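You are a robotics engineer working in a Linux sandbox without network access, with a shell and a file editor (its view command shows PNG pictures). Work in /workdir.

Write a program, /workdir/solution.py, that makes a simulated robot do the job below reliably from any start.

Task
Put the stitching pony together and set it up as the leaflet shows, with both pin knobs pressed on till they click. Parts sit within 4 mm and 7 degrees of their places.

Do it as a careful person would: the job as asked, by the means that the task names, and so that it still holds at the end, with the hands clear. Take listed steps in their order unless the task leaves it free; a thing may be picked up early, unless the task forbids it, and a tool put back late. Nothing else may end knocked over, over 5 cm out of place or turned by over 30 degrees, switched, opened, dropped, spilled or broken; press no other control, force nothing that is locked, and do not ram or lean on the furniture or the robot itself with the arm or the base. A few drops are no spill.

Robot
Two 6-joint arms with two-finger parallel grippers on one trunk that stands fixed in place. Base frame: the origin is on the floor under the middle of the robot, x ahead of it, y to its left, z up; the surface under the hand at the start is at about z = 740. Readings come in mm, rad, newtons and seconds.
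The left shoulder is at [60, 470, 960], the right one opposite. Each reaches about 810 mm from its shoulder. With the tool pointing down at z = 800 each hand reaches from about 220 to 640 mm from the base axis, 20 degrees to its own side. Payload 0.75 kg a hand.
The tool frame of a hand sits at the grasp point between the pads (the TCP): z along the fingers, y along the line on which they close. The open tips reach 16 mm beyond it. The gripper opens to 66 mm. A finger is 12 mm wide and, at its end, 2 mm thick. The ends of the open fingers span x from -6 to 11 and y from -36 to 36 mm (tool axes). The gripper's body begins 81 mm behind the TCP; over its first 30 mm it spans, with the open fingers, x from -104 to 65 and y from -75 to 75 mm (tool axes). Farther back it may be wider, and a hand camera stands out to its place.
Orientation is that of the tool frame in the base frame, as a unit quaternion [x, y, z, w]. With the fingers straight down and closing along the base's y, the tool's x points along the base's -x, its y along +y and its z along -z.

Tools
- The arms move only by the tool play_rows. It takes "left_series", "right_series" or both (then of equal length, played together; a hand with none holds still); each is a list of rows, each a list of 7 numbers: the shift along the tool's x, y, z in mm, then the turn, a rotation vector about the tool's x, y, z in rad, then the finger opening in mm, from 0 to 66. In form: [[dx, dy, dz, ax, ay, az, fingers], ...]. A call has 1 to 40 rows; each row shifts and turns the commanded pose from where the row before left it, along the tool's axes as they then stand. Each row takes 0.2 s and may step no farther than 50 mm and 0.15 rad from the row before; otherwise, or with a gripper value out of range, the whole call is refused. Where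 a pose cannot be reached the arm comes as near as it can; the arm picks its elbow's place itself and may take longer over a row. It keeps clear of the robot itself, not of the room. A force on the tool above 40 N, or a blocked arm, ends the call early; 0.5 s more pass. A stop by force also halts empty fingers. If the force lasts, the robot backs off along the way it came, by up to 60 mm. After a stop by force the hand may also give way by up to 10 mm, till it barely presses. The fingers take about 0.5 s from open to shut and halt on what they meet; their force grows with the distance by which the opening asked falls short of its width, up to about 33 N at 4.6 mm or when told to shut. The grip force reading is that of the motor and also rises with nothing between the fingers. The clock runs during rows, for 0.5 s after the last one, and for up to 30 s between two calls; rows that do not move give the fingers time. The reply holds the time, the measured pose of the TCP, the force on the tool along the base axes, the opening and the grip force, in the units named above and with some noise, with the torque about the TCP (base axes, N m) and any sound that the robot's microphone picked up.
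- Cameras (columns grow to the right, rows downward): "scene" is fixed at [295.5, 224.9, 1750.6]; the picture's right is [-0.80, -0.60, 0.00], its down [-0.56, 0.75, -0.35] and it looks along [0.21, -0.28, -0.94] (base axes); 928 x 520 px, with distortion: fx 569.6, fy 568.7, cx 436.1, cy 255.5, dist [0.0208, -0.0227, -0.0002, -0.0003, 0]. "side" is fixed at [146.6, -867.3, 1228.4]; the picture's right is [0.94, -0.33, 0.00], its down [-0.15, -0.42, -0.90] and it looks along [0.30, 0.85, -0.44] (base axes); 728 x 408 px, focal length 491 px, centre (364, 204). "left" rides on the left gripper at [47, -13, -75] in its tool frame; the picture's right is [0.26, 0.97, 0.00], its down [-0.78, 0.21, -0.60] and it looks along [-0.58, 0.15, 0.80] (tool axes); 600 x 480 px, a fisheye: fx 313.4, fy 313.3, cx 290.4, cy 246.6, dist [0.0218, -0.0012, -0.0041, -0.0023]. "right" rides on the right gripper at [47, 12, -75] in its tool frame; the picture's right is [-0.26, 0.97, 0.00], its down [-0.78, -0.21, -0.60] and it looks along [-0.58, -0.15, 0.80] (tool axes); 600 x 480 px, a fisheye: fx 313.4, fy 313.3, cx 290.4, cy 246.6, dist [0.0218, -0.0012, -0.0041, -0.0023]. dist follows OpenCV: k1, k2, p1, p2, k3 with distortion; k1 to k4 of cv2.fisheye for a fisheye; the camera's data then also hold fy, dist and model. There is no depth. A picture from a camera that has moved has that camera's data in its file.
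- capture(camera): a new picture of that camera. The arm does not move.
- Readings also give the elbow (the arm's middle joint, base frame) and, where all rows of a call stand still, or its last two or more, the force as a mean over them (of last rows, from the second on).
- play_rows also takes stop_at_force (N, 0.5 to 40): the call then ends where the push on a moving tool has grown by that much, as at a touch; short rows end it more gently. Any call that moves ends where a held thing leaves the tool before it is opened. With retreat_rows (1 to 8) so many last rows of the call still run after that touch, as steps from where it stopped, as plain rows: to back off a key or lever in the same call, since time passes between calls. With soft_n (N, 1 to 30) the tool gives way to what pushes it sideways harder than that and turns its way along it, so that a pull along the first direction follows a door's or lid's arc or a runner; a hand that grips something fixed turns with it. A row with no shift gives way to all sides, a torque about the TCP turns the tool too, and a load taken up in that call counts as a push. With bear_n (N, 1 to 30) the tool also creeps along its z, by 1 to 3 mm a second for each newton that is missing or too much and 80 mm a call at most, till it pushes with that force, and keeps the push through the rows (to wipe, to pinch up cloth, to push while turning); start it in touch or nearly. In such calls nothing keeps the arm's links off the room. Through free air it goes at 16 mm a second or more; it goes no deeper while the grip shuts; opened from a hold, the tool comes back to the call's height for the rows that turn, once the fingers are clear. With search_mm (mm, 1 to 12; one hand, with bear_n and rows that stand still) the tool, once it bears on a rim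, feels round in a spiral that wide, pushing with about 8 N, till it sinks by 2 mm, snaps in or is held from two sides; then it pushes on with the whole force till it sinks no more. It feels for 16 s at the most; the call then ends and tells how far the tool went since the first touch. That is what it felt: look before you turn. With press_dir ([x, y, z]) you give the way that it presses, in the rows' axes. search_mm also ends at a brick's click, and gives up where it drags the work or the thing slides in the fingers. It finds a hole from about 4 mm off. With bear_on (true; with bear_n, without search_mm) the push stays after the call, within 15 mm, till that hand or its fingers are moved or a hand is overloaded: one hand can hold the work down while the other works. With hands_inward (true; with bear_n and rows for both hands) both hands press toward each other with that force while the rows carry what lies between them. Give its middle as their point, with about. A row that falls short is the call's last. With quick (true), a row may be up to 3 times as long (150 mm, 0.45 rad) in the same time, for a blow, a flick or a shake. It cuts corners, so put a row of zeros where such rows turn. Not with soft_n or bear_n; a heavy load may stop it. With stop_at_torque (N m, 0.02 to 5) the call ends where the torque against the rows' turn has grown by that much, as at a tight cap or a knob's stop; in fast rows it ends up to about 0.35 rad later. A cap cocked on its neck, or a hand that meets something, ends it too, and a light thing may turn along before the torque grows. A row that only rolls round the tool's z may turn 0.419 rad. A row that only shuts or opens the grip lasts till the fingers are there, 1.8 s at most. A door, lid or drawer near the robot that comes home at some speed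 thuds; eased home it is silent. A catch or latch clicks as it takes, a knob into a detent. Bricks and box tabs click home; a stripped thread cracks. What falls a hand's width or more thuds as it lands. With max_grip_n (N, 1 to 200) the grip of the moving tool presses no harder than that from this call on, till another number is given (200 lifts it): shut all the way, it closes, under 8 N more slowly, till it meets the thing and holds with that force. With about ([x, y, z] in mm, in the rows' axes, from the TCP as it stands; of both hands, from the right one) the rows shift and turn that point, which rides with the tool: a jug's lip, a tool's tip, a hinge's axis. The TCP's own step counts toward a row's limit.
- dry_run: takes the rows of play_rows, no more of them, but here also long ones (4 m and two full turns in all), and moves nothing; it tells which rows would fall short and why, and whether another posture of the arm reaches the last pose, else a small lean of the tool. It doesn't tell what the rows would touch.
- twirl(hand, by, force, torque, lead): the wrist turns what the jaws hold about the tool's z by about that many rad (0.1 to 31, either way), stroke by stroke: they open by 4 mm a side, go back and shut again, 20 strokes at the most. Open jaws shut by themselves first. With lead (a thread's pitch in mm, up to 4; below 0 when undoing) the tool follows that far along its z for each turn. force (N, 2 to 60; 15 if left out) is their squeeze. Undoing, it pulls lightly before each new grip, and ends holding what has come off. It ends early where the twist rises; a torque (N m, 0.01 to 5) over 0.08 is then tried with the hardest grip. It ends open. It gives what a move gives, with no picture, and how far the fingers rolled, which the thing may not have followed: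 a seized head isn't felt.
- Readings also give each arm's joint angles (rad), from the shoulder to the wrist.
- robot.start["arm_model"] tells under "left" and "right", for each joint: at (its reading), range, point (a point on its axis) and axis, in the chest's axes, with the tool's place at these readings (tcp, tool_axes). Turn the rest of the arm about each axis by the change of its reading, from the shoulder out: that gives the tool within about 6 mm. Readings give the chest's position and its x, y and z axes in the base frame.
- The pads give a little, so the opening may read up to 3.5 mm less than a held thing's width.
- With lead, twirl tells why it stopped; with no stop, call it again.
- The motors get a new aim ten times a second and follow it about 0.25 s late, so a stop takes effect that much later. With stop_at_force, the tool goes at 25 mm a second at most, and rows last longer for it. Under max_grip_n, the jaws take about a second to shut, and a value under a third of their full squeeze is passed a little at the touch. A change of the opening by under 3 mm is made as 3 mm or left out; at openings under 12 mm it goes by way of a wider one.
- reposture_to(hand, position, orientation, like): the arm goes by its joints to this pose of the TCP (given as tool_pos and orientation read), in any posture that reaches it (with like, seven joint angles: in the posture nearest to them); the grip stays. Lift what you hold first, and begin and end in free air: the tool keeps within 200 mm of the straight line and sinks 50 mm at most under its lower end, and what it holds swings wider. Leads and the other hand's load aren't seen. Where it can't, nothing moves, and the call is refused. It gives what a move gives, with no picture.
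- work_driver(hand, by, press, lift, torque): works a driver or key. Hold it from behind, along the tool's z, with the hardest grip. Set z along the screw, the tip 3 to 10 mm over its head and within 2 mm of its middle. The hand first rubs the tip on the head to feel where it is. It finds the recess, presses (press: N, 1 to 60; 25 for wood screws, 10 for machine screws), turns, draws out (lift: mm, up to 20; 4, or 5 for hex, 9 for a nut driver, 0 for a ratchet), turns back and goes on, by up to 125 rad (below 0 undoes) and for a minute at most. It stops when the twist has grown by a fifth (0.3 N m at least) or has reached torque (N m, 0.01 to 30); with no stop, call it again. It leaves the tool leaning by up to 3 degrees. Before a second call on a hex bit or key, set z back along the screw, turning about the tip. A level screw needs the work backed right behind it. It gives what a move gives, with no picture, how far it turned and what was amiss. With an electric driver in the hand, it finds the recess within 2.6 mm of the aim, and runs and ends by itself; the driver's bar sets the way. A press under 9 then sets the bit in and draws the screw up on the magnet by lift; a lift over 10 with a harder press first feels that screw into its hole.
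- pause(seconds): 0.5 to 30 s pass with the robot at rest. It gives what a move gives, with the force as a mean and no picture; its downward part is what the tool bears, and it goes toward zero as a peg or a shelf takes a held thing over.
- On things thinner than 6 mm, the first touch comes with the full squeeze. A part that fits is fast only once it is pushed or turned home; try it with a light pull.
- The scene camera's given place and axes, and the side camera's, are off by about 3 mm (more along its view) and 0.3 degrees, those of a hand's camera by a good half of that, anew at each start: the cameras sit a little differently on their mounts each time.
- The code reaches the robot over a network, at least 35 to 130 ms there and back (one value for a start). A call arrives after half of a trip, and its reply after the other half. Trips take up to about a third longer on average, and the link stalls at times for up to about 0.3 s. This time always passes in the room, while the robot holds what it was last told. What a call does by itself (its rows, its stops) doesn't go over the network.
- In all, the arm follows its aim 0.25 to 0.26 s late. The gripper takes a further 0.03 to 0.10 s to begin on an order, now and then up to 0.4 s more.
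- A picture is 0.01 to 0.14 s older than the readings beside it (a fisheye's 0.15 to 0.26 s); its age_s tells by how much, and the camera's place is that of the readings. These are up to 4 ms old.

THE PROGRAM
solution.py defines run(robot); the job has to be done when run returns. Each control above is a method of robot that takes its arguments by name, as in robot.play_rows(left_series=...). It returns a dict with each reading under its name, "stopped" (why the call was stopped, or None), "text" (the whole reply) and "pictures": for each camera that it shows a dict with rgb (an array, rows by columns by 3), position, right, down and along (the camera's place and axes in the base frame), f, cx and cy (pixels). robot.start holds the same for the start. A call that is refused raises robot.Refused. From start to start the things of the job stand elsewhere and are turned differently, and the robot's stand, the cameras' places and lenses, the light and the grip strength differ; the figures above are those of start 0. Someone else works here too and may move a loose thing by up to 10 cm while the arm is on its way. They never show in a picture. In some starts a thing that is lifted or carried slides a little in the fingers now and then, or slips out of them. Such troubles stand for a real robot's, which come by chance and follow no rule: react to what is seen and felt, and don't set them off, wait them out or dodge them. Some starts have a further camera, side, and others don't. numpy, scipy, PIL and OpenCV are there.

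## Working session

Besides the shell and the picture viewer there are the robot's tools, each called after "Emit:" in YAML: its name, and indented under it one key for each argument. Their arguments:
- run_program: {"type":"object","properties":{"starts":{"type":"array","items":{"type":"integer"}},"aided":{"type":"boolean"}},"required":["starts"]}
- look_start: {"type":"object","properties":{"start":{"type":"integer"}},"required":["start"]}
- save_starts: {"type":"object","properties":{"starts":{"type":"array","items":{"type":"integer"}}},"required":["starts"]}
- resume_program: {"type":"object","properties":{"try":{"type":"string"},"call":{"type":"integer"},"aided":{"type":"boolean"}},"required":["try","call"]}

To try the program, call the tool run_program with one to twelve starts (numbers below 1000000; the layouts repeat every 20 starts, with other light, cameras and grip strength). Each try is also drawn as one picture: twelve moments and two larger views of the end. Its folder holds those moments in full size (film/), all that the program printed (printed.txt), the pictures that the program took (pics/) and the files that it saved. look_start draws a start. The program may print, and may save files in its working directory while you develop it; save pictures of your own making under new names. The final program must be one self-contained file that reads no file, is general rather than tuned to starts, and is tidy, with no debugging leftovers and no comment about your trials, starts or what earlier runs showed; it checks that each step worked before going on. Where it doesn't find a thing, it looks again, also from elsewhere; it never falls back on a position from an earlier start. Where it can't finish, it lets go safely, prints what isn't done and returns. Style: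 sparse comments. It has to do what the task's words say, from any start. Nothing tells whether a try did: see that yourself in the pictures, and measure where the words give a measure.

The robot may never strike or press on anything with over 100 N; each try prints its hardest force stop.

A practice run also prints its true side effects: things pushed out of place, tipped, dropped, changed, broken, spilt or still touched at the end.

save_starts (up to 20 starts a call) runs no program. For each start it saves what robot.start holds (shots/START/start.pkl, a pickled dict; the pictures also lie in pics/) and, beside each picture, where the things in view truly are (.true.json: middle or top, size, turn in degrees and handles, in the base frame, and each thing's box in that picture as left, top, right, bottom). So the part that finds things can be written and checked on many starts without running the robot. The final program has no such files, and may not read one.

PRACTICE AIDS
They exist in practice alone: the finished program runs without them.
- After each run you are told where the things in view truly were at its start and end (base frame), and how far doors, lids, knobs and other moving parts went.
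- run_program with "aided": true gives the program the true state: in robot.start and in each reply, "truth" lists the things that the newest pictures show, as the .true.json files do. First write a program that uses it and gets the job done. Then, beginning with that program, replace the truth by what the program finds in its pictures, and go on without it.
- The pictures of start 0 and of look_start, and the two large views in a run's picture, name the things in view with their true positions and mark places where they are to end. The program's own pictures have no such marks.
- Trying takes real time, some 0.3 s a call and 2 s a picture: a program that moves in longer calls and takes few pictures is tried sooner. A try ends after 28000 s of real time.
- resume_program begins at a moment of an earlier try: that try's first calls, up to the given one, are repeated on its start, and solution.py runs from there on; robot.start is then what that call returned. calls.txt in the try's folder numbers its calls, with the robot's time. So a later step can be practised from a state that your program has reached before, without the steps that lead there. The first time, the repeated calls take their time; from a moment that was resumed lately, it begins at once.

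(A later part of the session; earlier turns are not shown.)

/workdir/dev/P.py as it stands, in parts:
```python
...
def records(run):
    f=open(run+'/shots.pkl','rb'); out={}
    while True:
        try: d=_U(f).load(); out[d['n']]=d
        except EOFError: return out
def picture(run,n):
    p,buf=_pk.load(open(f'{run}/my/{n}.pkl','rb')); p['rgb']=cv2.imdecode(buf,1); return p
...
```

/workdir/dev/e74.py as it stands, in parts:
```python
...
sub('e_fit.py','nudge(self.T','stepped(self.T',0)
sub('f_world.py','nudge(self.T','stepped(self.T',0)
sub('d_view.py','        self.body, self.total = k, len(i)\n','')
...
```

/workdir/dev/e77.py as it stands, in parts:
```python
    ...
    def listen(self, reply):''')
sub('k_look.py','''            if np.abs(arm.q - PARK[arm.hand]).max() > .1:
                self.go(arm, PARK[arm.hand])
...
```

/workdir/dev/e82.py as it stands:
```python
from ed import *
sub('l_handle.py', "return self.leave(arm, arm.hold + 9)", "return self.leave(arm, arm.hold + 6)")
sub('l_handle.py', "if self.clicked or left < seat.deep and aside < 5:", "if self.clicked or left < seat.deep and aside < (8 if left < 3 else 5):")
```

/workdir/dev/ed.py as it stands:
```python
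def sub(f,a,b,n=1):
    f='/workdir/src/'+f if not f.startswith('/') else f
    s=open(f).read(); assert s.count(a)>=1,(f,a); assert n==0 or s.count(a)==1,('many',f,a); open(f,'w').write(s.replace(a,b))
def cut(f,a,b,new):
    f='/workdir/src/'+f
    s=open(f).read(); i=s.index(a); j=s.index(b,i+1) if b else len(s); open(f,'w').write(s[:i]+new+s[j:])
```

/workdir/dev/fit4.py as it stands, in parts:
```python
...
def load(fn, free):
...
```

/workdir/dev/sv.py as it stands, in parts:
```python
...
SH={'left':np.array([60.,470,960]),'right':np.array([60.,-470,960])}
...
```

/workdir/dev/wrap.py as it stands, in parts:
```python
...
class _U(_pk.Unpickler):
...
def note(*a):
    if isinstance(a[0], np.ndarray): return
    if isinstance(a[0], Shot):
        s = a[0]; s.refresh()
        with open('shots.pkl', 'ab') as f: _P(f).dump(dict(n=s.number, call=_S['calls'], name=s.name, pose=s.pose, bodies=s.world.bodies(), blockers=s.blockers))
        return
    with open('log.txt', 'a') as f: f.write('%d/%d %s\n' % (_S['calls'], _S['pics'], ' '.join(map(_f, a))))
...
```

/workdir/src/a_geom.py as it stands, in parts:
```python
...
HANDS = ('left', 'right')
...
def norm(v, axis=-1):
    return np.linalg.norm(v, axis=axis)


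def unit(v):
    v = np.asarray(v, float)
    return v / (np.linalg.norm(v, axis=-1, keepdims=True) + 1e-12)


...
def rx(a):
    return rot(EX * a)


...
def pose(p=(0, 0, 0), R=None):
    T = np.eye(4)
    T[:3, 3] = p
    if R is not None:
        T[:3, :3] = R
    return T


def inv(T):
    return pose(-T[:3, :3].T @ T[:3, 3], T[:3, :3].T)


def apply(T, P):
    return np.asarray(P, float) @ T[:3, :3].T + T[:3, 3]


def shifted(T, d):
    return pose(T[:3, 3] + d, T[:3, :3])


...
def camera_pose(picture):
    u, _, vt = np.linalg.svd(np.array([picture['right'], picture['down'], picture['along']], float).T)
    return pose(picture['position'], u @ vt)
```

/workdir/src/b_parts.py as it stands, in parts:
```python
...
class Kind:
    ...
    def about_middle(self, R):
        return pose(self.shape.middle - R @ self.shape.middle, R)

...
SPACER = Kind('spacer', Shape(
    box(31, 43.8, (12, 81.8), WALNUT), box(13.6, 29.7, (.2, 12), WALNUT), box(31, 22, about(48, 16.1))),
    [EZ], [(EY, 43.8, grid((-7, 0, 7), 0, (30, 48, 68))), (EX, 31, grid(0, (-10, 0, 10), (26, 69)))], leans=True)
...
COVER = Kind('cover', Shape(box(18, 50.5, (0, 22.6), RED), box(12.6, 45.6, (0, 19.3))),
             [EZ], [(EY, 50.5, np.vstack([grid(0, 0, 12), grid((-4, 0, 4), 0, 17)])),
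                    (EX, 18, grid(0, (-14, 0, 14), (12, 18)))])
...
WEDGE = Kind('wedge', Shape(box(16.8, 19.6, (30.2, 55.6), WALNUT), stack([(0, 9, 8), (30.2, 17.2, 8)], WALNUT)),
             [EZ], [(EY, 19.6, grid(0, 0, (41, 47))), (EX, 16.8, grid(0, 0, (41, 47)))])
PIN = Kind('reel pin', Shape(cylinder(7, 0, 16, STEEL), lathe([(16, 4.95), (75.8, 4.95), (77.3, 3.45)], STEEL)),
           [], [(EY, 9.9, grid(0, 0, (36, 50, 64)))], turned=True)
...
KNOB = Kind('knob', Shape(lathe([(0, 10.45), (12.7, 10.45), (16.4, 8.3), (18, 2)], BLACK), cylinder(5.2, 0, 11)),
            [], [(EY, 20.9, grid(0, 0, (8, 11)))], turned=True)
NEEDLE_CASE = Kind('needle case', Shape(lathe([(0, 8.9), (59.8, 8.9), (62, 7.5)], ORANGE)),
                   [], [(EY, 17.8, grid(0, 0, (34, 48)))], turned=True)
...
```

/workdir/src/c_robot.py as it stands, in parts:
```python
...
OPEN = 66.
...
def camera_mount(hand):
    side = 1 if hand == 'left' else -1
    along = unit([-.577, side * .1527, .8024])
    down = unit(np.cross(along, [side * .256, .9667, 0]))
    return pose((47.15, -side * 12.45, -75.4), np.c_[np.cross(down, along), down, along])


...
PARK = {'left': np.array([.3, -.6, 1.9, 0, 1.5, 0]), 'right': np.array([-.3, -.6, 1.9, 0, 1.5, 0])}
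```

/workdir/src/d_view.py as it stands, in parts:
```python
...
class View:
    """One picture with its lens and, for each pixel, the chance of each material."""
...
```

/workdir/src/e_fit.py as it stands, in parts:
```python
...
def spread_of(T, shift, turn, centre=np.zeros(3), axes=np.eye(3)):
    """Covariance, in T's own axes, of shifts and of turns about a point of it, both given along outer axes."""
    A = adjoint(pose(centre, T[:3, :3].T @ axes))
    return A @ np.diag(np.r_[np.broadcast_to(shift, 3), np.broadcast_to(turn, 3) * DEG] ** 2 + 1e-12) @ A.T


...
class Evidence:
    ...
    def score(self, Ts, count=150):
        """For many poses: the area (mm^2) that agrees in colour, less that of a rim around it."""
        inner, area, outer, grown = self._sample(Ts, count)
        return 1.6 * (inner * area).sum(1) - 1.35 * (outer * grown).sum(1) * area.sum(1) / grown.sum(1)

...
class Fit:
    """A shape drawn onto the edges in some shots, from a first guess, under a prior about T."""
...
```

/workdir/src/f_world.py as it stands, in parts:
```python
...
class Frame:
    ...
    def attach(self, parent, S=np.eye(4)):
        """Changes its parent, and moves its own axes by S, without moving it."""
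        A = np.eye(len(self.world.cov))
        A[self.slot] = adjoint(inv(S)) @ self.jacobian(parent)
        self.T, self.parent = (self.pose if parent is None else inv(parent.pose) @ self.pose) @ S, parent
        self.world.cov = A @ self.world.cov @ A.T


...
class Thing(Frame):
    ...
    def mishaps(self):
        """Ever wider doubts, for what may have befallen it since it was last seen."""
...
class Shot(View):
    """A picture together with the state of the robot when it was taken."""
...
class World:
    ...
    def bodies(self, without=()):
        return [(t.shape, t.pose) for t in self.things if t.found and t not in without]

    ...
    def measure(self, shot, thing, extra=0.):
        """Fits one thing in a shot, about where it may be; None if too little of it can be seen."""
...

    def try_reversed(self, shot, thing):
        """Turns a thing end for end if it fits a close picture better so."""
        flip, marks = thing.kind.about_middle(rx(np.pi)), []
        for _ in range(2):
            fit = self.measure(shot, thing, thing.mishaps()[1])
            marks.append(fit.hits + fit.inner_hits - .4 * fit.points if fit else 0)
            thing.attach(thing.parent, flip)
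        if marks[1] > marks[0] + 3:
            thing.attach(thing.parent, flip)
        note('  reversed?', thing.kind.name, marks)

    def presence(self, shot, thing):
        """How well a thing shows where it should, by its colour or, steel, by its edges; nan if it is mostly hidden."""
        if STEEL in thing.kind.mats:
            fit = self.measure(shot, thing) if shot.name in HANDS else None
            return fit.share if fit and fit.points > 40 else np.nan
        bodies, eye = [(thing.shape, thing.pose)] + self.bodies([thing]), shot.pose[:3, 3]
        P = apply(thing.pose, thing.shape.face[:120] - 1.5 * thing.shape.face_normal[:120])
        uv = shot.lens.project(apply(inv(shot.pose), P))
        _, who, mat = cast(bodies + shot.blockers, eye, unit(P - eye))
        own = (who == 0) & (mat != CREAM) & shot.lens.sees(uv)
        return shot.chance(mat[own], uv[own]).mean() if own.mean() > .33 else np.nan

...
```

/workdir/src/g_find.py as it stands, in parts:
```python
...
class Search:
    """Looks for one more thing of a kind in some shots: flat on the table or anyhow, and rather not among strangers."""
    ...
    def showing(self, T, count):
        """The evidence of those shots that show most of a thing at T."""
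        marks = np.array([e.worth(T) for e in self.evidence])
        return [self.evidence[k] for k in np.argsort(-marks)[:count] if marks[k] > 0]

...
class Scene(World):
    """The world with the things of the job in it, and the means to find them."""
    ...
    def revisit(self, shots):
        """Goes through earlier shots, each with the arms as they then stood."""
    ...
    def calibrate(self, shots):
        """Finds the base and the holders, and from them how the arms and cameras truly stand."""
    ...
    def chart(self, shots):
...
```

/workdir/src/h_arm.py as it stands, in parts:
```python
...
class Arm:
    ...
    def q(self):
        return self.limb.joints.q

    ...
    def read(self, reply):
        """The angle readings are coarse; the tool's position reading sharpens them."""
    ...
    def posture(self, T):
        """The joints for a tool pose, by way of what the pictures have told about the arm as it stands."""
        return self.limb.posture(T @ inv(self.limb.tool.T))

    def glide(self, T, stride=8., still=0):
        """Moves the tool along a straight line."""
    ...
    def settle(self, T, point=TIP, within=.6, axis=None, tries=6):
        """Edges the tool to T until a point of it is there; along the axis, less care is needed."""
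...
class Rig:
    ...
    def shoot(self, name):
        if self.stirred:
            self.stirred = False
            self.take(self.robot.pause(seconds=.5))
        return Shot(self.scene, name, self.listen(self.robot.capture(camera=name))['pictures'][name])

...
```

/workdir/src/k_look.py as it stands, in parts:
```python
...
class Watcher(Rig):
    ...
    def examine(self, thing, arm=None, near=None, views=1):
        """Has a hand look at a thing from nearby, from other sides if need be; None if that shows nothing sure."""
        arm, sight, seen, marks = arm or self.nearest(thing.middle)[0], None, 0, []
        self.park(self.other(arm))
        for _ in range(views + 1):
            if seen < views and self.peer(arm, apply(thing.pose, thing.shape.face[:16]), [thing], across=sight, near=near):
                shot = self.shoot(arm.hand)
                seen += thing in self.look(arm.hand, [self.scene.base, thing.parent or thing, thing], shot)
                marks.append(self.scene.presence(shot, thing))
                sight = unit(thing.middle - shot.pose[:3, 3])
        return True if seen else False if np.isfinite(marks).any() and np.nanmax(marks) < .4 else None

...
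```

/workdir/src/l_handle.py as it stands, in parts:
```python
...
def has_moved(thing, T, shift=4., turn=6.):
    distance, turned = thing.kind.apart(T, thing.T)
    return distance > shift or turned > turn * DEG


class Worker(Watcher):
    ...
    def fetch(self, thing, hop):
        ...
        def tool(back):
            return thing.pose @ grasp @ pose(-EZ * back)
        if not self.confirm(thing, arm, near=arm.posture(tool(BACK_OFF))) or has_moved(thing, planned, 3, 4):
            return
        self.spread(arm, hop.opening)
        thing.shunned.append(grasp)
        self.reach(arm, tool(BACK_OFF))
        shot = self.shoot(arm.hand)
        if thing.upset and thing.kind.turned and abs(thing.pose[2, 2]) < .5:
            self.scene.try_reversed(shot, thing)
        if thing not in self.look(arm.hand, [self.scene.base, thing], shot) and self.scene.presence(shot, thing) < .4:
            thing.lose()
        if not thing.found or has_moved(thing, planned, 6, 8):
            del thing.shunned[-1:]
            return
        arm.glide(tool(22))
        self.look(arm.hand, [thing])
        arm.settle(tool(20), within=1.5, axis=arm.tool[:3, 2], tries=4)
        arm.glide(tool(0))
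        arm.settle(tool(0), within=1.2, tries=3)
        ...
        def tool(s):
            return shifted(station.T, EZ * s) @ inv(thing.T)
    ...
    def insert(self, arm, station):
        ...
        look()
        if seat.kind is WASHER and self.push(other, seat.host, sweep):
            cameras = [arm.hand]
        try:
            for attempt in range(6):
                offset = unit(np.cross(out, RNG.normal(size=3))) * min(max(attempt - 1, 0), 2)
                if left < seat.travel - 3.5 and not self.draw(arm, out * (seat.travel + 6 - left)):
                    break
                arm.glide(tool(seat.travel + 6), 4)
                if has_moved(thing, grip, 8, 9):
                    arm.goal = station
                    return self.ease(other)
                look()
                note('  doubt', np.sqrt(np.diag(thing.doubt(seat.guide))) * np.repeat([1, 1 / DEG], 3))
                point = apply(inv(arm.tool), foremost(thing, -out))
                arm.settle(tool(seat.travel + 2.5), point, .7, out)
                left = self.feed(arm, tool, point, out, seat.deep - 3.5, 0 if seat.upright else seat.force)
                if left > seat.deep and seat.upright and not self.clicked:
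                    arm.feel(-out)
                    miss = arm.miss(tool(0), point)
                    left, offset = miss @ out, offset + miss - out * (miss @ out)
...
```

```bash
cd /workdir/dev; cat P.py | head -40; cat > t43.py <<'EOF'
"""t43.py run... : marks of the estimated and the reversed pose in the logged hand pictures"""
from sv import *
import sys
out=[]
for r in sys.argv[1:]:
    run=glob.glob('/workdir/runs/'+r+'*')[0]; R=records(run); last={}; grey={}
    for n,d in sorted(R.items()):
        if d['name'] not in HANDS: continue
        v=None
        for k,(s,T) in enumerate(d['bodies']):
            kind=[q for q in (COVER,KNOB,PIN,NEEDLE_CASE,SPACER,WEDGE) if q.shape is s]
            if not kind: continue
            kind=kind[0]; P=apply(inv(d['pose'])@T,s.middle)
            if norm(P)>230 or P[2]<.6*norm(P): continue
            if v is None:
                v=View('x',picture(run,n),grey.get(d['name'])); grey.setdefault(d['name'],v.grey); v.pose,v.blockers=d['pose'],d['blockers']
            others=[b for j,b in enumerate(d['bodies']) if j!=k]
            res=[]
            for U in (T,T@kind.about_middle(rx(np.pi))):
                f=Fit(s,U,spread_of(U,.6,1.5,s.middle),[v],others); res+=[f.hits,f.inner_hits,f.points]
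            out.append((r,n,kind.name,k,norm(P),unit(d['pose'][:3,3]-apply(T,s.middle))@T[:3,2],T[2,3],*res))
pickle.dump(out,open('/tmp/rev_%s.pkl'%sys.argv[1],'wb'))
EOF
(time python3 t43.py 043_start100 043_start101 043_start102 043_start103) 2>&1 | tail -4 & (python3 t43.py 043_start104 043_start105 042_start117 042_start76) ; wait
```

```text
import os; os.environ["OMP_NUM_THREADS"]=os.environ["OPENBLAS_NUM_THREADS"]="1"
import glob as _g
for _f in sorted(_g.glob('/workdir/src/[a-z]_*.py')): exec(compile(open(_f).read(), _f, 'exec'))
np.set_printoptions(suppress=True, precision=2, linewidth=200)
exec(compile(open('/workdir/dev/wrap.py').read(),'/workdir/dev/wrap.py','exec'))
import __main__ as _m
for _k,_v in list(globals().items()):
    if isinstance(_v,type): setattr(_m,_k,_v)
def snap(path): return _U(open(path,'rb')).load()[0]
def records(run):
    f=open(run+'/shots.pkl','rb'); out={}
    while True:
        try: d=_U(f).load(); out[d['n']]=d
        except EOFError: return out
def picture(run,n):
    p,buf=_pk.load(open(f'{run}/my/{n}.pkl','rb')); p['rgb']=cv2.imdecode(buf,1); return p
def note(*a):
    if not isinstance(a[0],Shot) and os.environ.get('V'): print(*map(_f,a))
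Job.advance = _advance

real	1m14.724s
user	1m13.139s
sys	0m0.573s
```

```bash
cd /workdir/dev; cat > t44.py <<'EOF'
import pickle,glob,numpy as np,collections
D=[x for f in glob.glob('/tmp/rev_*.pkl') for x in pickle.load(open(f,'rb'))]
def mark(h,i,p): return h+i-.4*p
for kind in ('cover','knob','reel pin','needle case','spacer','wedge'):
    X=[x for x in D if x[2]==kind and not (x[0]=='043_start100' and kind=='cover') and x[9]>20]
    for lo,hi in ((0,.2),(.2,.4),(.4,.6),(.6,1)):
        d=np.array([mark(*x[10:13])-mark(*x[7:10]) for x in X if lo<=abs(x[5])<hi])
        if len(d): print(kind,lo,hi,len(d),np.round(np.percentile(d,[0,5,25,50,75,95,99,100]),1))
for x in [x for x in D if x[0]=='043_start100' and x[2]=='cover' and x[1]<170]:
    print(x[1],x[3],'%.0f cos %.2f z %.0f'%x[4:7],np.round(x[7:13]),'%.1f'%(mark(*x[10:13])-mark(*x[7:10])))
EOF
python3 t44.py
```

```text
cover 0 0.2 206 [-36.2  -9.8  -3.2  -0.3   1.1  15.6  33.6  38.4]
cover 0.2 0.4 222 [-18.8 -13.8  -6.3  -1.5   2.9  16.   17.8  44.8]
cover 0.4 0.6 119 [-19.7 -18.1 -12.3 -10.   -7.    0.7   1.2  22.6]
cover 0.6 1 250 [-38.8 -22.  -20.  -16.4 -13.4  -7.1  -2.7  -0.5]
knob 0 0.2 30 [-18.5 -15.5 -11.1  -7.9  -5.2  -2.   -1.4  -1.3]
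knob 0.2 0.4 57 [-30.8 -22.7 -19.4 -14.5 -11.2  -7.5  -6.2  -5.3]
knob 0.4 0.6 77 [-35.4 -30.7 -26.1 -19.7 -12.4  -6.7  -4.1  -3.7]
knob 0.6 1 548 [-41.9 -36.2 -25.2 -18.5 -12.2  -6.5  -4.5  -0.7]
reel pin 0 0.2 32 [-22.1 -20.2 -11.6  -8.6  -4.1  -0.6   1.3   1.8]
reel pin 0.2 0.4 54 [-23.  -21.1 -13.9  -8.4  -2.9   0.6   0.8   0.8]
reel pin 0.4 0.6 71 [-27.4 -23.5 -19.1 -12.8  -7.6  -2.2  -1.8  -1.7]
reel pin 0.6 1 397 [-57.2 -45.7 -35.9 -25.5 -17.4  -9.   -6.8  -4.3]
needle case 0 0.2 39 [-6.5 -3.3 -1.4 -0.4  0.6  2.8  2.9  3. ]
needle case 0.2 0.4 57 [-7.6 -4.2 -1.3  0.4  1.   2.9  3.2  3.2]
needle case 0.4 0.6 68 [-4.7 -3.5 -1.8  0.1  2.   3.4  4.9  4.9]
needle case 0.6 1 269 [-16.  -11.   -7.8  -4.6  -1.1   2.    4.6   6.2]
spacer 0 0.2 163 [-88.8 -73.5 -23.  -14.4  -4.1   1.    1.9   2.4]
spacer 0.2 0.4 106 [-100.4  -57.2  -26.5  -21.4   -8.5    0.2    3.5    4.3]
spacer 0.4 0.6 77 [-88.7 -38.5 -23.8 -16.4 -10.8  -1.   -0.4   1. ]
spacer 0.6 1 168 [-127.  -103.8  -63.8  -49.7  -14.9   -4.2   -2.8   -2.2]
wedge 0 0.2 48 [-49.8 -41.4 -37.8 -31.4 -21.8  -8.6  -1.    1.7]
wedge 0.2 0.4 124 [-118.3  -86.8  -40.4  -27.1  -21.7  -13.6  -10.7   -3.7]
wedge 0.4 0.6 47 [-108.1 -102.   -93.2  -79.2  -38.8  -24.8  -17.7  -12.5]
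wedge 0.6 1 242 [-112.7  -70.9  -48.1  -35.2  -26.3  -12.8   -8.    -6.4]
84 7 187 cos 0.59 z 740 [28.  0. 28. 26.  0. 30.] -2.5
86 7 186 cos 0.59 z 740 [28.  0. 28. 26.  0. 30.] -2.5
88 7 185 cos 0.59 z 740 [28.  0. 28. 27.  0. 33.] -2.5
90 7 185 cos 0.60 z 740 [29.  0. 29. 29.  0. 35.] -2.1
94 7 171 cos 0.87 z 740 [ 92.   0.  93.  89.   0. 128.] -17.3
95 7 138 cos 0.59 z 740 [116.   0. 117. 114.   0. 145.] -13.6
95 8 224 cos -0.36 z 763 [8. 0. 8. 8. 0. 9.] -0.1
96 7 120 cos 0.54 z 740 [120.   0. 121. 123.   0. 155.] -10.5
96 8 209 cos -0.31 z 763 [0 0 0 0 0 0] 0.0
97 7 99 cos 0.49 z 740 [127.   0. 128. 125.   0. 154.] -13.1
97 8 194 cos -0.25 z 763 [0 0 0 0 0 0] 0.0
98 7 100 cos 0.49 z 740 [101.   0. 101. 105.   0. 132.] -7.8
98 8 194 cos -0.25 z 763 [0 0 0 0 0 0] 0.0
99 7 99 cos 0.49 z 772 [100.   0. 101. 106.   0. 132.] -6.6
99 8 203 cos -0.40 z 763 [37.  0. 42. 39.  0. 42.] 2.2
100 7 99 cos 0.49 z 963 [ 97.   0. 101. 101.   0. 132.] -7.8
101 7 99 cos 0.49 z 936 [ 99.   0. 101. 104.   0. 132.] -7.8
102 7 164 cos 0.85 z 935 [ 53.   0.  70.  55.   0. 110.] -13.3
103 7 100 cos 0.49 z 935 [ 99.   0. 101. 104.   0. 132.] -7.0
104 7 169 cos 0.85 z 930 [ 58.   0.  68.  64.   0. 105.] -9.0
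105 7 100 cos 0.49 z 930 [ 95.   0. 101.  99.   0. 132.] -8.0
106 7 193 cos 0.90 z 903 [46.  0. 58. 47.  0. 95.] -14.5
107 7 100 cos 0.47 z 903 [ 55.   0.  60.  60.   0. 105.] -13.7
108 7 190 cos 0.90 z 904 [ 68.   0.  82.  70.   0. 119.] -12.8
109 7 141 cos 0.61 z 902 [ 63.   0.  78.  60.   0. 122.] -20.2
112 8 174 cos -0.63 z 763 [ 95.   0. 123.  91.   0.  96.] 6.8
113 8 137 cos -0.44 z 763 [117.   0. 144. 114.   0. 115.] 8.5
114 8 121 cos -0.35 z 763 [133.   0. 164. 120.   0. 121.] 4.2
115 8 101 cos -0.29 z 763 [146.   0. 166. 119.   0. 121.] -8.6
116 8 101 cos -0.30 z 763 [117.   0. 135.  89.   0.  90.] -10.0
117 8 101 cos -0.30 z 794 [117.   0. 135.  87.   0.  90.] -11.2
118 8 101 cos -0.31 z 811 [116.   0. 135.  87.   0.  90.] -10.4
119 8 101 cos -0.31 z 778 [111.   0. 135.  87.   0.  90.] -6.4
120 8 138 cos -0.45 z 749 [116.   0. 143. 114.   0. 115.] 8.7
123 8 173 cos -0.26 z 749 [111.   0. 131.  93.   0.  97.] -4.7
124 8 140 cos -0.04 z 749 [86.  0. 96. 86.  0. 96.] 0.0
125 8 124 cos -0.08 z 749 [89.  0. 96. 89.  0. 96.] -0.0
126 8 104 cos -0.15 z 749 [162.   0. 177. 110.   0. 119.] -28.3
127 8 104 cos -0.12 z 749 [162.   0. 180. 104.   0. 116.] -32.7
128 8 104 cos -0.12 z 779 [152.   0. 180.  98.   0. 117.] -29.3
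129 7 132 cos 0.38 z 902 [ 62.   0.  66.  71.   0. 111.] -9.0
129 8 104 cos -0.11 z 962 [168.   0. 180. 110.   0. 117.] -33.1
130 7 126 cos 0.17 z 902 [ 69.   0.  73. 108.   0. 116.] 22.0
130 8 104 cos -0.11 z 932 [162.   0. 180. 106.   0. 117.] -31.6
131 7 186 cos 0.90 z 902 [ 63.   0.  73.  65.   0. 119.] -16.8
131 8 163 cos 0.86 z 931 [ 72.   0.  93. 102.   0. 126.] 16.6
132 7 125 cos 0.17 z 902 [ 69.   0.  73. 108.   0. 116.] 22.8
132 8 104 cos -0.11 z 931 [160.   0. 180. 104.   0. 116.] -30.8
133 7 186 cos 0.90 z 902 [ 59.   0.  72.  61.   0. 118.] -16.0
133 8 166 cos 0.86 z 927 [ 70.   0.  89.  96.   0. 122.] 13.3
134 7 124 cos 0.13 z 902 [48.  0. 52. 48.  0. 52.] 0.0
134 8 104 cos -0.12 z 927 [157.   0. 180. 102.   0. 116.] -29.9
135 7 186 cos 0.90 z 902 [45.  0. 49. 49.  0. 72.] -5.0
135 8 167 cos 0.87 z 924 [40.  0. 46. 70.  0. 85.] 14.7
136 7 117 cos 0.10 z 902 [18.  0. 19. 18.  0. 19.] 0.0
136 8 104 cos -0.12 z 925 [83.  0. 86. 63.  0. 65.] -11.2
137 7 187 cos 0.90 z 902 [ 60.   0.  71.  63.   0. 117.] -15.7
137 8 165 cos 0.86 z 929 [ 71.   0.  89.  99.   0. 122.] 14.1
138 7 124 cos 0.15 z 902 [ 79.   0.  92. 133.   0. 151.] 29.7
138 8 104 cos -0.11 z 929 [170.   0. 180. 110.   0. 116.] -34.7
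139 7 189 cos 0.91 z 902 [50.  0. 55. 48.  0. 95.] -18.4
139 8 172 cos 0.89 z 922 [53.  0. 56. 75.  0. 89.] 9.5
140 7 122 cos 0.08 z 902 [14.  0. 15. 14.  0. 15.] -0.0
140 8 104 cos -0.14 z 922 [77.  0. 95. 62.  0. 70.] -5.3
141 7 190 cos 0.91 z 902 [ 65.   0.  73.  67.   0. 117.] -15.8
141 8 166 cos 0.87 z 930 [ 64.   0.  91.  92.   0. 123.] 15.2
142 7 125 cos 0.13 z 902 [ 87.   0.  92. 145.   0. 150.] 34.6
142 8 104 cos -0.11 z 930 [172.   0. 180. 111.   0. 116.] -35.3
143 7 191 cos 0.91 z 902 [48.  0. 53. 48.  0. 97.] -17.4
143 8 175 cos 0.88 z 922 [55.  0. 59. 77.  0. 90.] 8.9
144 7 122 cos 0.08 z 902 [14.  0. 14. 14.  0. 14.] 0.0
144 8 104 cos -0.09 z 922 [68.  0. 76. 68.  0. 75.] 0.4
145 7 191 cos 0.91 z 902 [43.  0. 47. 42.  0. 62.] -6.6
145 8 170 cos 0.82 z 927 [42.  0. 58. 52.  0. 89.] -2.4
146 7 124 cos 0.16 z 902 [15.  0. 18. 15.  0. 18.] 0.0
146 8 106 cos 0.26 z 927 [ 18.   0.  79.  19.   0. 123.] -17.0
147 7 194 cos 0.91 z 902 [14.  0. 43. 19.  0. 62.] -2.2
147 8 177 cos 0.83 z 922 [39.  0. 47. 60.  0. 73.] 10.6
148 7 122 cos 0.38 z 902 [ 8.  0. 16.  8.  0. 16.] -0.0
148 8 104 cos -0.12 z 923 [107.   0. 112.  77.   0.  80.] -16.6
149 7 195 cos 0.91 z 902 [ 62.   0.  72.  63.   0. 115.] -16.2
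149 8 177 cos 0.85 z 926 [ 67.   0.  87.  94.   0. 119.] 13.4
150 7 124 cos 0.12 z 902 [47.  0. 64. 79.  0. 96.] 19.6
150 8 104 cos -0.11 z 926 [138.   0. 144.  95.   0.  98.] -24.6
151 7 196 cos 0.91 z 902 [ 55.   0.  62.  55.   0. 104.] -16.9
151 8 181 cos 0.89 z 922 [ 65.   0.  70.  88.   0. 103.] 9.8
152 7 123 cos 0.09 z 902 [16.  0. 17. 16.  0. 17.] -0.0
152 8 104 cos -0.12 z 922 [60.  0. 76. 63.  0. 76.] 2.7
153 7 197 cos 0.91 z 902 [ 64.   0.  71.  65.   0. 114.] -16.4
153 8 174 cos 0.87 z 930 [ 59.   0.  89.  83.   0. 118.] 12.5
154 7 126 cos 0.14 z 902 [ 84.   0.  90. 139.   0. 149.] 32.1
154 8 104 cos -0.11 z 930 [176.   0. 180. 113.   0. 116.] -37.3
155 7 199 cos 0.91 z 902 [45.  0. 49. 44.  0. 91.] -17.2
155 8 182 cos 0.89 z 922 [42.  0. 55. 63.  0. 85.] 8.7
156 7 122 cos 0.08 z 902 [14.  0. 14. 14.  0. 14.] -0.0
156 8 104 cos -0.09 z 922 [68.  0. 75. 68.  0. 75.] 0.1
157 8 105 cos -0.06 z 807 [75.  0. 76. 75.  0. 76.] 0.0
158 8 105 cos -0.04 z 777 [75.  0. 76. 75.  0. 76.] -0.0
159 8 144 cos 0.07 z 749 [83.  0. 95. 84.  0. 96.] 0.7
162 8 169 cos 0.51 z 749 [ 91.   0.  94.  99.   0. 121.] -2.5
163 8 144 cos 0.59 z 749 [111.   0. 112. 124.   0. 141.] 2.0
164 8 128 cos 0.61 z 749 [119.   0. 120. 142.   0. 153.] 9.5
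165 8 108 cos 0.69 z 749 [126.   0. 127. 154.   0. 161.] 14.9
166 8 107 cos 0.68 z 749 [ 86.   0.  87. 114.   0. 121.] 14.7
167 8 107 cos 0.68 z 782 [ 85.   0.  87. 116.   0. 120.] 17.6
168 7 166 cos 0.82 z 902 [32.  0. 36. 29.  0. 60.] -12.1
168 8 107 cos 0.69 z 963 [ 73.   0.  74. 103.   0. 107.] 16.9
169 7 143 cos 0.74 z 902 [0 0 0 0 0 0] 0.0
169 8 108 cos 0.69 z 933 [ 84.   0.  87. 114.   0. 120.] 16.7
```

```bash
cd /workdir/dev; sed -n 1,58p ../src/d_view.py; grep -n "def posture" -A22 ../src/c_robot.py; cat t10.py | head -40
```

```text
# ---------------------------------------------------------------- pictures

GAMMA = 2.
BINS = np.array([56, 56, 20])
FEATURE_LO = np.array([-.55, -1.5, -2.3])
FEATURE_HI = np.array([1.35, .95, .75])


def colour_features(rgb, grey):
    c = np.log(np.asarray(rgb, np.float32) / grey.astype(np.float32) + np.float32(.08)) - np.float32(np.log(1.08))
    return np.stack([c[..., 0] - c[..., 1], c[..., 2] - c[..., 1], c[..., 1]], -1)


def colour_table():
    """The chance of each material for every bin of the colour features."""
    axes = [FEATURE_LO[i] + (np.arange(BINS[i]) + .5) * (FEATURE_HI[i] - FEATURE_LO[i]) / BINS[i] for i in range(3)]
    cells = grid(*axes)
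    density = np.zeros((BENCH + 1, len(cells)))
    for mat, blobs in COLOURS.items():
        for mean, spread, slope in blobs:
            d = (cells - mean) @ np.array([[1, -slope[2], 0], [0, 1, 0], [-slope[0], -slope[1], 1]])
            density[mat] += (1 + ((d / spread) ** 2).sum(1) / 10) ** -6.5 / np.prod(spread) / len(blobs)
    rivals = density.sum(0) + density[BENCH] * (density != density[BENCH])
    return np.float32(density / ((density + rivals) / 2 + .15))


COLOUR_TABLE = colour_table()


class View:
    """One picture with its lens and, for each pixel, the chance of each material."""

    def __init__(self, name, picture, grey=None):
        self.name, self.lens, self.nominal = name, Lens(picture), camera_pose(picture)
        self.rgb = np.ascontiguousarray(picture['rgb'])
        self.image = cv2.GaussianBlur(self.rgb.astype(np.float32), (0, 0), .6)
        self.grey = self._bench_grey(grey)
        bins = (colour_features(self.image, self.grey) - FEATURE_LO) * (BINS / (FEATURE_HI - FEATURE_LO))
        bins = np.clip(bins.astype(np.int32), 0, BINS - 1)
        self.bins = ((bins[..., 0] * BINS[1] + bins[..., 1]) * BINS[2] + bins[..., 2]).astype(np.uint16)

    def _bench_grey(self, usual):
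        """The colour of the bench; from picture to picture, little but its brightness changes."""
        spots = grid(np.arange(270, 700, 9.), np.arange(-450, 240, 9.), TABLE)
        uv = self.lens.project(apply(inv(self.nominal), spots))
        uv = uv[self.lens.sees(uv)].astype(int)
        uv = uv[np.unique(uv // 6, axis=0, return_index=True)[1]]
        for c in (self.image[uv[:, 1], uv[:, 0]], self.image[::8, ::8].reshape(-1, 3)):
            c = c[(c.max(1) < 1.45 * c.min(1)) & (c.min(1) > 35)]
            if usual is not None:
                change = np.log(c / usual)
                c = c[(norm(change - change[:, 1:2]) < .08) & (np.abs(change[:, 1]) < .4)]
            if len(c) > 60:
                c = c[c[:, 1] > .62 * np.percentile(c[:, 1], 85)]
                tint = c / c[:, 1:2]
                return np.median(c[norm(tint - np.median(tint, 0)) <= np.median(norm(tint - np.median(tint, 0)))], 0)
            if usual is not None:
                return usual
37:def posture(T):
38-    """Joint angles for tool poses seen from the shoulder; out of reach, the elbow comes out straight."""
39-    x, y, z = np.moveaxis(T[..., :3, 3] - T[..., :3, 2] * HAND_LENGTH, -1, 0)
40-    upper, lean, r = norm(UPPER_ARM), np.arctan2(UPPER_ARM[0], UPPER_ARM[2]), np.hypot(x, y)
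41-    bend = np.arccos(np.clip((r * r + z * z - upper ** 2 - FOREARM ** 2) / (2 * upper * FOREARM), -1, 1))
42-    yaw = np.arctan2(y, x)
43-    lift = np.arctan2(r, z) - np.arctan2(FOREARM * np.sin(bend), upper + FOREARM * np.cos(bend)) - lean
44-    M = spin(1, -(lift + bend + lean)) @ spin(2, -yaw) @ T[..., :3, :3]
45-    return np.stack([yaw, lift, bend + lean, np.arctan2(M[..., 1, 2], M[..., 0, 2]),
46-                     np.arccos(np.clip(M[..., 2, 2], -1, 1)), np.arctan2(M[..., 2, 1], -M[..., 2, 0])], -1)
47-
48-
49-def slack(q):
50-    return np.minimum(q - JOINT_LOW, JOINT_HIGH - q).min(-1)
51-
52-
53-def overreach(origin, T):
54-    """How far the wrist would have to go beyond its reach for the tool to stand at T."""
55-    wrist = T[..., :3, 3] - T[..., :3, 2] * HAND_LENGTH - origin
56-    elbow = spin(1, JOINT_HIGH[1]) @ UPPER_ARM
57-    return np.hypot(np.maximum(norm(wrist[..., :2]) - elbow[0], 0), wrist[..., 2] - elbow[2]) - FOREARM
58-
59-
from t4 import *
side=sys.argv[1]=='1'
for s in map(int,sys.argv[2:]):
    t=time.time(); W,S=shots(s); S=S[:14]
    if not side: del S[1]
    ok=W.calibrate(S); t1=time.time()-t; W.chart(S)
    bad=[f'{th.kind.name} {err(s,W,th.kind,th.pose):.0f} m{th.merit:.2f}' for th in W.parts if not th.found or err(s,W,th.kind,th.pose)>3.5 and th.kind not in (KNOB,PIN)]
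    pin=min(err(s,W,PIN,th.pose) for th in W.parts[-2:])
    print(s,ok,round(t1),round(time.time()-t),''.join(str(int(th.merit*10)) for th in W.things[:17]),len(W.things)-19,round(pin),bad,flush=True)
    if side: pickle.dump(dict(things=[(t.kind.name,t.pose) for t in W.things],edge=W.edge,clutter=W.clutter,unsafe=W.unsafe,limbs={h:(l.shoulder.T,l.joints.zeros,l.camera.T) for h,l in W.limbs.items()}),open(f'w{s}.pkl','wb'))
```

```bash
cd /workdir/dev; cat > t45.py <<'EOF'
"""t45.py run : replays the survey of a dev run and repeats the search for the covers"""
from sv import *
import sys
def survey_shots(run):
    W=Scene(SH); S=[]; n=0
    first=min(int(f.split('snap')[1][:-4]) for f in glob.glob(run+'/snap*.pkl') if not f.endswith('snap0.pkl'))
    d=_U(open(run+'/snap%d.pkl'%first,'rb')).load() if 0 else None
    count=int([l for l in open(run+'/log.txt') if '== advance' in l][1].split()[0].split('/')[1])
    for n in range(1,count+1):
        p=picture(run,n); pos=np.array(p['position']); name='scene' if pos[2]>1600 else 'side' if pos[1]<-800 else None
        if name is None: name='left' if n<=count-6 else 'right'
        for h in HANDS: W.limbs[h].read(PARK[h],OPEN)
        if name in HANDS: W.limbs[name].read(posture(shifted(camera_pose(p)@inv(camera_mount(name)),-SH[name])),OPEN)
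        S.append(Shot(W,name,p))
    return W,S
if __name__=='__main__':
    run=glob.glob('/workdir/runs/'+sys.argv[1]+'*')[0]
    W,S=survey_shots(run); print(len(S),W.calibrate(S)); W.chart(S); S=list(W.revisit(S))
    for th in W.parts[4:6]:
        print(th.middle,th.pose[2,2],th.merit)
        se=Search(th.kind,S,W.bodies([th]),False,1.25,W.clutter[:0])
        print([ (round(f.T[2,2]),round(f.mark),round(f.merit,2)) for f in (se.settle(th.pose,v) for v in [4]*10+[6]*6)])
        for v in (4,6):
          ev=se.showing(th.pose,v)
          for U in (th.pose,th.pose@COVER.about_middle(rx(np.pi))):
            f=Fit(COVER.shape,U,spread_of(U,(2,2,.4),(.3,.3,4),COVER.shape.middle),[e.shot for e in ev],se.others); print(round(U[2,2]),f.hits,f.inner_hits,f.points,se.score(U[None],se.count,ev))
EOF
time python3 t45.py 043_start100
```

```text
14 True
[ 647.45 -183.04  751.30] 0.9999999999999999 0.8902896919601024
[(1, 91, np.float64(0.91)), (1, 91, np.float64(0.91)), (1, 91, np.float64(0.91)), (1, 89, np.float64(0.9)), (1, 85, np.float64(0.89)), (1, 91, np.float64(0.91)), (1, 89, np.float64(0.9)), (1, 91, np.float64(0.91)), (1, 91, np.float64(0.91)), (1, 85, np.float64(0.89)), (1, 137, np.float64(0.89)), (1, 135, np.float64(0.88)), (1, 134, np.float64(0.88)), (1, 137, np.float64(0.89)), (1, 137, np.float64(0.89)), (1, 137, np.float64(0.89))]
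1 130.3096861188306 0.0 144.39999999999998 [7367.97]
-1 144.7756573574135 0.0 179.79999999999998 [8277.14]
1 199.68251601310993 0.0 224.6 [10790.87]
-1 216.40026195351092 0.0 280.20000000000005 [12010.67]
[ 666.73 -298.35  751.30] 0.9999999999999994 0.9494786488326474
[(1, 99, np.float64(0.95)), (1, 99, np.float64(0.95)), (1, 99, np.float64(0.95)), (1, 99, np.float64(0.95)), (1, 99, np.float64(0.95)), (1, 99, np.float64(0.95)), (1, 99, np.float64(0.95)), (1, 99, np.float64(0.95)), (1, 99, np.float64(0.95)), (1, 99, np.float64(0.95)), (1, 133, np.float64(0.92)), (1, 127, np.float64(0.89)), (1, 134, np.float64(0.92)), (1, 133, np.float64(0.92)), (1, 134, np.float64(0.92)), (1, 134, np.float64(0.92))]
1 134.23707625420204 0.0 141.6 [7697.62]
-1 145.85912529263712 0.0 179.39999999999998 [7715.71]
1 186.56061357330424 0.0 201.39999999999998 [10202.90]
-1 193.71823715876332 0.0 253.39999999999998 [10399.67]
real	0m31.813s
user	0m31.420s
sys	0m0.452s
```

```bash
cd /workdir/dev; cat > e83.py <<'EOF'
from ed import *
cut('f_world.py', "    def try_reversed(self, shot, thing):", "    def presence(", '''    def try_reversed(self, shot, thing):
        """Turns a thing end for end if it fits a close picture better so; of a cover, only the end face tells."""
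        endwise = abs(unit(thing.middle - shot.pose[:3, 3]) @ thing.pose[:3, 2]) > .55
        fallen = thing.upset and thing.kind.turned and abs(thing.pose[2, 2]) < .5
        if thing.seat or not (fallen or endwise and thing.kind in (COVER, KNOB)):
            return
        flip, marks = thing.kind.about_middle(rx(np.pi)), []
        for _ in range(2):
            fit = self.measure(shot, thing, thing.mishaps()[int(fallen)])
            marks.append(fit.hits + fit.inner_hits - .4 * fit.points if fit else 0)
            thing.attach(thing.parent, flip)
        if marks[1] > max(marks[0], 0) + 3:
            thing.attach(thing.parent, flip)
        note('  reversed?', thing.kind.name, marks, 'FLIPPED' * bool(marks[1] > max(marks[0], 0) + 3))

''')
sub('l_handle.py', '''        if thing.upset and thing.kind.turned and abs(thing.pose[2, 2]) < .5:
            self.scene.try_reversed(shot, thing)
''', '''        self.scene.try_reversed(shot, thing)
''')
sub('l_handle.py', '''                arm.glide(tool(seat.travel + 6), 4)
                if has_moved(thing, grip, 8, 9):
''', '''                arm.glide(tool(seat.travel + 6), 4)
                if attempt:
                    self.scene.try_reversed(self.shoot(cameras[0]), thing)
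                if has_moved(thing, grip, 8, 9):
''')
sub('k_look.py', '''                marks.append(self.scene.presence(shot, thing))
''', '''                self.scene.try_reversed(shot, thing)
                marks.append(self.scene.presence(shot, thing))
''')
EOF
PYTHONPATH=. python3 e83.py; python3 build.py calls=2300 resume=/workdir/runs/043_start100/snap350.pkl; ls ../runs/043_start100/snap*; grep -n "def rx\|def rz" ../src/a_geom.py; cat build.py
```

```text
../runs/043_start100/snap0.pkl
../runs/043_start100/snap1081.pkl
../runs/043_start100/snap1216.pkl
../runs/043_start100/snap1358.pkl
../runs/043_start100/snap138.pkl
../runs/043_start100/snap236.pkl
../runs/043_start100/snap297.pkl
../runs/043_start100/snap34.pkl
../runs/043_start100/snap350.pkl
../runs/043_start100/snap388.pkl
../runs/043_start100/snap530.pkl
../runs/043_start100/snap67.pkl
../runs/043_start100/snap670.pkl
../runs/043_start100/snap816.pkl
../runs/043_start100/snap950.pkl
50:def rx(a):
54:def rz(a):
"""build.py [final] [key=value ...]"""
import glob,sys,json,re
def source(): return '\n\n'.join(open(f).read().rstrip('\n')+'\n' for f in sorted(glob.glob('/workdir/src/[a-z]_*.py')))
if __name__=='__main__':
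    s=source()
    if 'final' in sys.argv: s=re.sub(r'(?m)^ *note\(.*\n','',s)
    else:
        s='import os; os.environ["OMP_NUM_THREADS"]=os.environ["OPENBLAS_NUM_THREADS"]="1"\n'+s+''.join(open('/workdir/dev/'+a[4:]).read() for a in sys.argv if a.startswith('exp='))+open('/workdir/dev/wrap.py').read()
        json.dump({k:(int(v) if v.isdigit() else v) for k,v in (a.split('=') for a in sys.argv[1:])},open('/workdir/dev/cfg.json','w'))
    compile(s,'solution.py','exec'); open('/workdir/solution.py','w').write(s)
```

```bash
cd /workdir/dev; python3 build.py calls=2300 seats=5 resume=/workdir/runs/043_start100/snap388.pkl
```

```text
(no output)
```

Emit:
resume_program:
  try: "043_start100"
  call: 388

```text
start 100: the program ran to its end; ended at 763 s after 121 calls; force stops 0; side effects: none; picture: runs/044_start100/film.png
truly, at the start (base frame, mm): stitching pony base middle [535.0, -45.0, 761.0], turned -90.0 degrees; spacer block middle [531.0, 134.0, 777.0], turned -90.0 degrees; pony jaw middle [659.0, 63.0, 754.0], turned 113.0 degrees; leather jaw cover middle [644.0, -184.0, 751.0], turned -26.0 degrees; pony jaw middle [428.0, 203.0, 768.0], turned 91.0 degrees; leather jaw cover middle [663.0, -300.0, 751.0], turned -127.0 degrees; draw bar middle [362.0, -249.0, 747.0], turned -92.0 degrees; leather washer middle [600.0, -258.0, 757.0], turned -99.0 degrees; wedge middle [435.0, 63.0, 750.0], turned 66.0 degrees; reel pin middle [358.0, 89.0, 785.0], turned -97.0 degrees; thread reel middle [345.0, -429.0, 764.0], turned 180.0 degrees; reel pin middle [353.0, 44.0, 785.0], turned -97.0 degrees; thread reel middle [553.0, -346.0, 764.0], turned 63.0 degrees; needle case middle [411.0, -133.0, 771.0], turned 128.0 degrees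; beeswax block middle [437.0, -196.0, 752.0], turned 84.0 degrees; pin knob middle [300.0, -152.0, 749.0], turned -7.0 degrees
truly, at the end (base frame, mm): stitching pony base middle [535.0, -45.0, 761.0], turned -90.0 degrees; spacer block middle [535.0, -45.0, 811.0], turned -90.0 degrees; pony jaw middle [535.0, -63.0, 838.0], turned -91.0 degrees; leather jaw cover middle [535.0, -35.0, 913.0], turned 89.0 degrees; pony jaw middle [535.0, -27.0, 838.0], turned 90.0 degrees; leather jaw cover middle [535.0, -55.0, 913.0], turned -92.0 degrees; draw bar middle [362.0, -249.0, 747.0], turned -92.0 degrees; leather washer middle [600.0, -258.0, 757.0], turned -99.0 degrees; wedge middle [435.0, 63.0, 750.0], turned 66.0 degrees; reel pin middle [358.0, 89.0, 785.0], turned -97.0 degrees; thread reel middle [345.0, -429.0, 764.0], turned 180.0 degrees; reel pin middle [353.0, 44.0, 785.0], turned -97.0 degrees; thread reel middle [553.0, -346.0, 764.0], turned 63.0 degrees; needle case middle [411.0, -133.0, 771.0], turned 128.0 degrees; beeswax block middle [437.0, -196.0, 752.0], turned 84.0 degrees; pin knob middle [300.0, -152.0, 749.0], turned -7.0 degrees
```

```bash
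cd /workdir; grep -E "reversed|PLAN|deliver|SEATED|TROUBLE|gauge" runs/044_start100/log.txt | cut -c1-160
```

```text
390/122 PLAN cover (right) 5.11 grasp [-14.8 0.0 23.0] [1.0 0.0 -0.3] 50.50 0
407/128   deliver cover seat [540.0 -55.0 902.6] [-0.0 0.0 1.0]
430/136   gauge 19.90 2.39 0.40
433/137   reversed? cover (34.22 46.32) FLIPPED
433/137   deliver cover relay [465.1 -267.8 749.0] [-1.0 0.0 0.0]
449/142 PLAN cover (right) 5.12 grasp [-15.5 0.0 21.5] [1.0 0.0 -0.1] 50.50 0
469/148   deliver cover seat [539.3 -54.8 902.1] [-0.0 -0.0 1.0]
497/156   gauge 0.17 1.86 80.83
503/158   SEATED cover True [1.5 1.8 89.6] [13.0 -0.4 12.8 -1.0 -88.8 -2.4]
```

```bash
cd /workdir; for s in 101 102 103 104 105 107 108; do echo "== $s"; grep -E "TROUBLE|MISSING|MEND|PRINT|CRASH" runs/043_start$s/log.txt | cut -c1-150; grep FINAL runs/043_start$s/log.txt | awk '{printf "%s ", $0}' | sed -E 's/[0-9]+\/[0-9]+ FINAL //g' | cut -c1-600; echo; done
```

```text
== 101
263/89 TROUBLE the jaw does not go in
926/275 MISSING washer (0.28 nan)
1479/442 PRINT The stitching pony is set up.
draw bar True [1.1 0.4 1.3] jaw True [0.7 0.6 0.4] jaw True [0.8 0.3 0.1] spacer True [0.6 0.2 0.5] cover True [-0.5 0.8 0.3] cover True [-0.5 0.9 0.2] blue reel True [-1.0 0.4 0.6] gold reel True [-0.8 0.2 0.5] needle case True [0.7 0.5 0.6] beeswax True [0.2 0.1 0.8] wedge True [0.1 0.5 1.1] washer True [0.8 0.8 1.8] knob True [-0.2 0.5 0.6] knob True [-0.2 0.2 0.2] reel pin False [0.6 0.2 0.5] reel pin False [0.6 0.5 0.5] 

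== 102
926/270 TROUBLE stopped in row 8 (right hand): the held thing left the tool; the commanded pose is now the measured one
1438/436 PRINT The stitching pony is set up.
draw bar True [1.1 0.2 1.9] jaw True [0.4 0.2 0.3] jaw True [0.4 0.3 0.3] spacer True [0.0 0.4 0.7] cover True [0.2 0.6 0.2] cover True [-0.1 0.9 0.8] blue reel True [-0.9 0.4 0.8] gold reel True [-1.0 0.7 0.4] needle case True [0.5 0.5 0.9] beeswax True [-0.2 0.2 1.1] wedge True [0.3 0.1 2.1] washer True [0.7 0.8 2.1] knob True [0.2 0.5 0.8] knob True [0.1 0.2 0.7] reel pin False [0.6 0.4 0.4] reel pin False [0.6 0.2 0.5] 

== 103
115/40 TROUBLE stopped in row 1 (left hand): the held thing left the tool; the commanded pose is now the measured one
606/174 MEND washer 13.29 0.87 0.42
1336/383 PRINT The stitching pony is set up.
draw bar True [1.0 0.6 0.9] jaw True [0.8 0.2 0.2] jaw True [0.4 0.4 0.4] spacer True [-0.4 1.5 1.3] cover True [-0.2 0.2 0.6] cover True [-0.7 0.6 0.3] blue reel True [-0.6 0.8 1.8] gold reel True [-0.7 0.5 0.4] needle case True [1.6 0.2 0.4] beeswax True [-0.0 0.8 0.5] wedge True [0.1 1.1 0.9] washer True [0.6 1.6 1.1] knob True [-0.0 0.1 1.3] knob True [0.0 1.3 0.7] reel pin False [0.6 0.6 0.4] reel pin False [0.6 0.5 1.2] 

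== 104
1406/419 PRINT The stitching pony is set up.
draw bar True [0.2 0.4 1.0] jaw True [0.6 0.2 0.4] jaw True [-0.0 0.2 0.2] spacer True [0.5 0.3 0.4] cover True [0.4 0.2 1.0] cover True [-0.1 0.9 0.6] blue reel True [-0.6 1.5 0.4] gold reel True [-0.5 0.1 0.2] needle case True [0.8 0.7 0.7] beeswax True [-0.2 1.2 1.9] wedge True [0.2 0.4 0.4] washer True [0.1 1.0 0.7] knob True [-0.1 0.9 1.1] knob True [0.2 0.3 1.2] reel pin False [0.7 0.1 0.4] reel pin False [0.3 0.2 0.3] 

== 105
208/68 TROUBLE stopped in row 4 (left hand): the held thing left the tool; the commanded pose is now the measured one
993/298 MISSING knob (0.25 nan)
1111/337 MISSING knob (0.28 nan)
1233/377 PRINT The stitching pony is set up.
draw bar True [0.7 0.5 1.8] jaw True [0.4 0.6 0.5] jaw True [0.6 0.4 0.3] spacer True [0.5 0.5 0.5] cover True [-0.3 0.3 0.8] cover True [-0.3 0.9 0.5] blue reel True [-0.9 0.1 0.9] gold reel True [-0.9 0.4 1.1] needle case True [1.5 0.3 0.1] beeswax True [0.4 0.4 0.6] wedge True [0.2 0.6 1.9] washer True [0.7 0.6 1.7] knob True [-0.2 0.7 0.6] knob True [-0.0 0.1 1.8] reel pin False [0.6 0.4 0.4] reel pin False [0.6 0.1 0.5] 

== 107
791/237 MISSING beeswax (0.00 0.00)
1388/427 PRINT The stitching pony is set up.
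draw bar True [0.8 0.2 1.9] jaw True [0.3 0.1 0.4] jaw True [0.5 0.4 0.4] spacer True [0.4 0.4 0.5] cover True [0.1 0.8 0.2] cover True [-0.2 0.1 0.9] blue reel True [-0.8 0.7 0.5] gold reel True [-0.6 0.5 0.4] needle case True [3.1 0.5 3.2] beeswax True [-0.1 0.8 1.2] wedge True [0.2 0.8 0.9] washer True [0.8 0.5 1.8] knob True [-0.0 0.2 0.5] knob True [0.0 0.2 1.7] reel pin False [0.6 0.5 0.1] reel pin False [0.5 0.3 0.8] draw bar True [0.8 0.2 2.1] jaw True [0.4 0.1 0.3] jaw True [0.6 0.5 0.3] spacer True [0.4 0.4 0.6] cover True [-0.2 0.9 0.2] cover True [-0.3 0.2 0.8] blue reel True [-0.8

== 108
1347/400 PRINT The stitching pony is set up.
draw bar True [0.4 0.5 0.4] jaw True [0.9 0.1 0.4] jaw True [0.6 0.5 0.2] spacer True [0.7 0.1 0.8] cover True [-0.5 0.9 0.6] cover True [-0.4 0.7 0.2] blue reel True [-0.4 1.3 0.3] gold reel True [-0.8 1.2 0.5] needle case True [1.5 0.5 0.6] beeswax True [0.1 0.6 0.9] wedge True [0.1 0.8 1.5] washer True [0.3 1.3 1.0] knob True [0.1 0.4 0.7] knob True [-0.5 1.0 1.8] reel pin False [0.4 0.2 0.0] reel pin False [0.8 0.5 0.4] 
```

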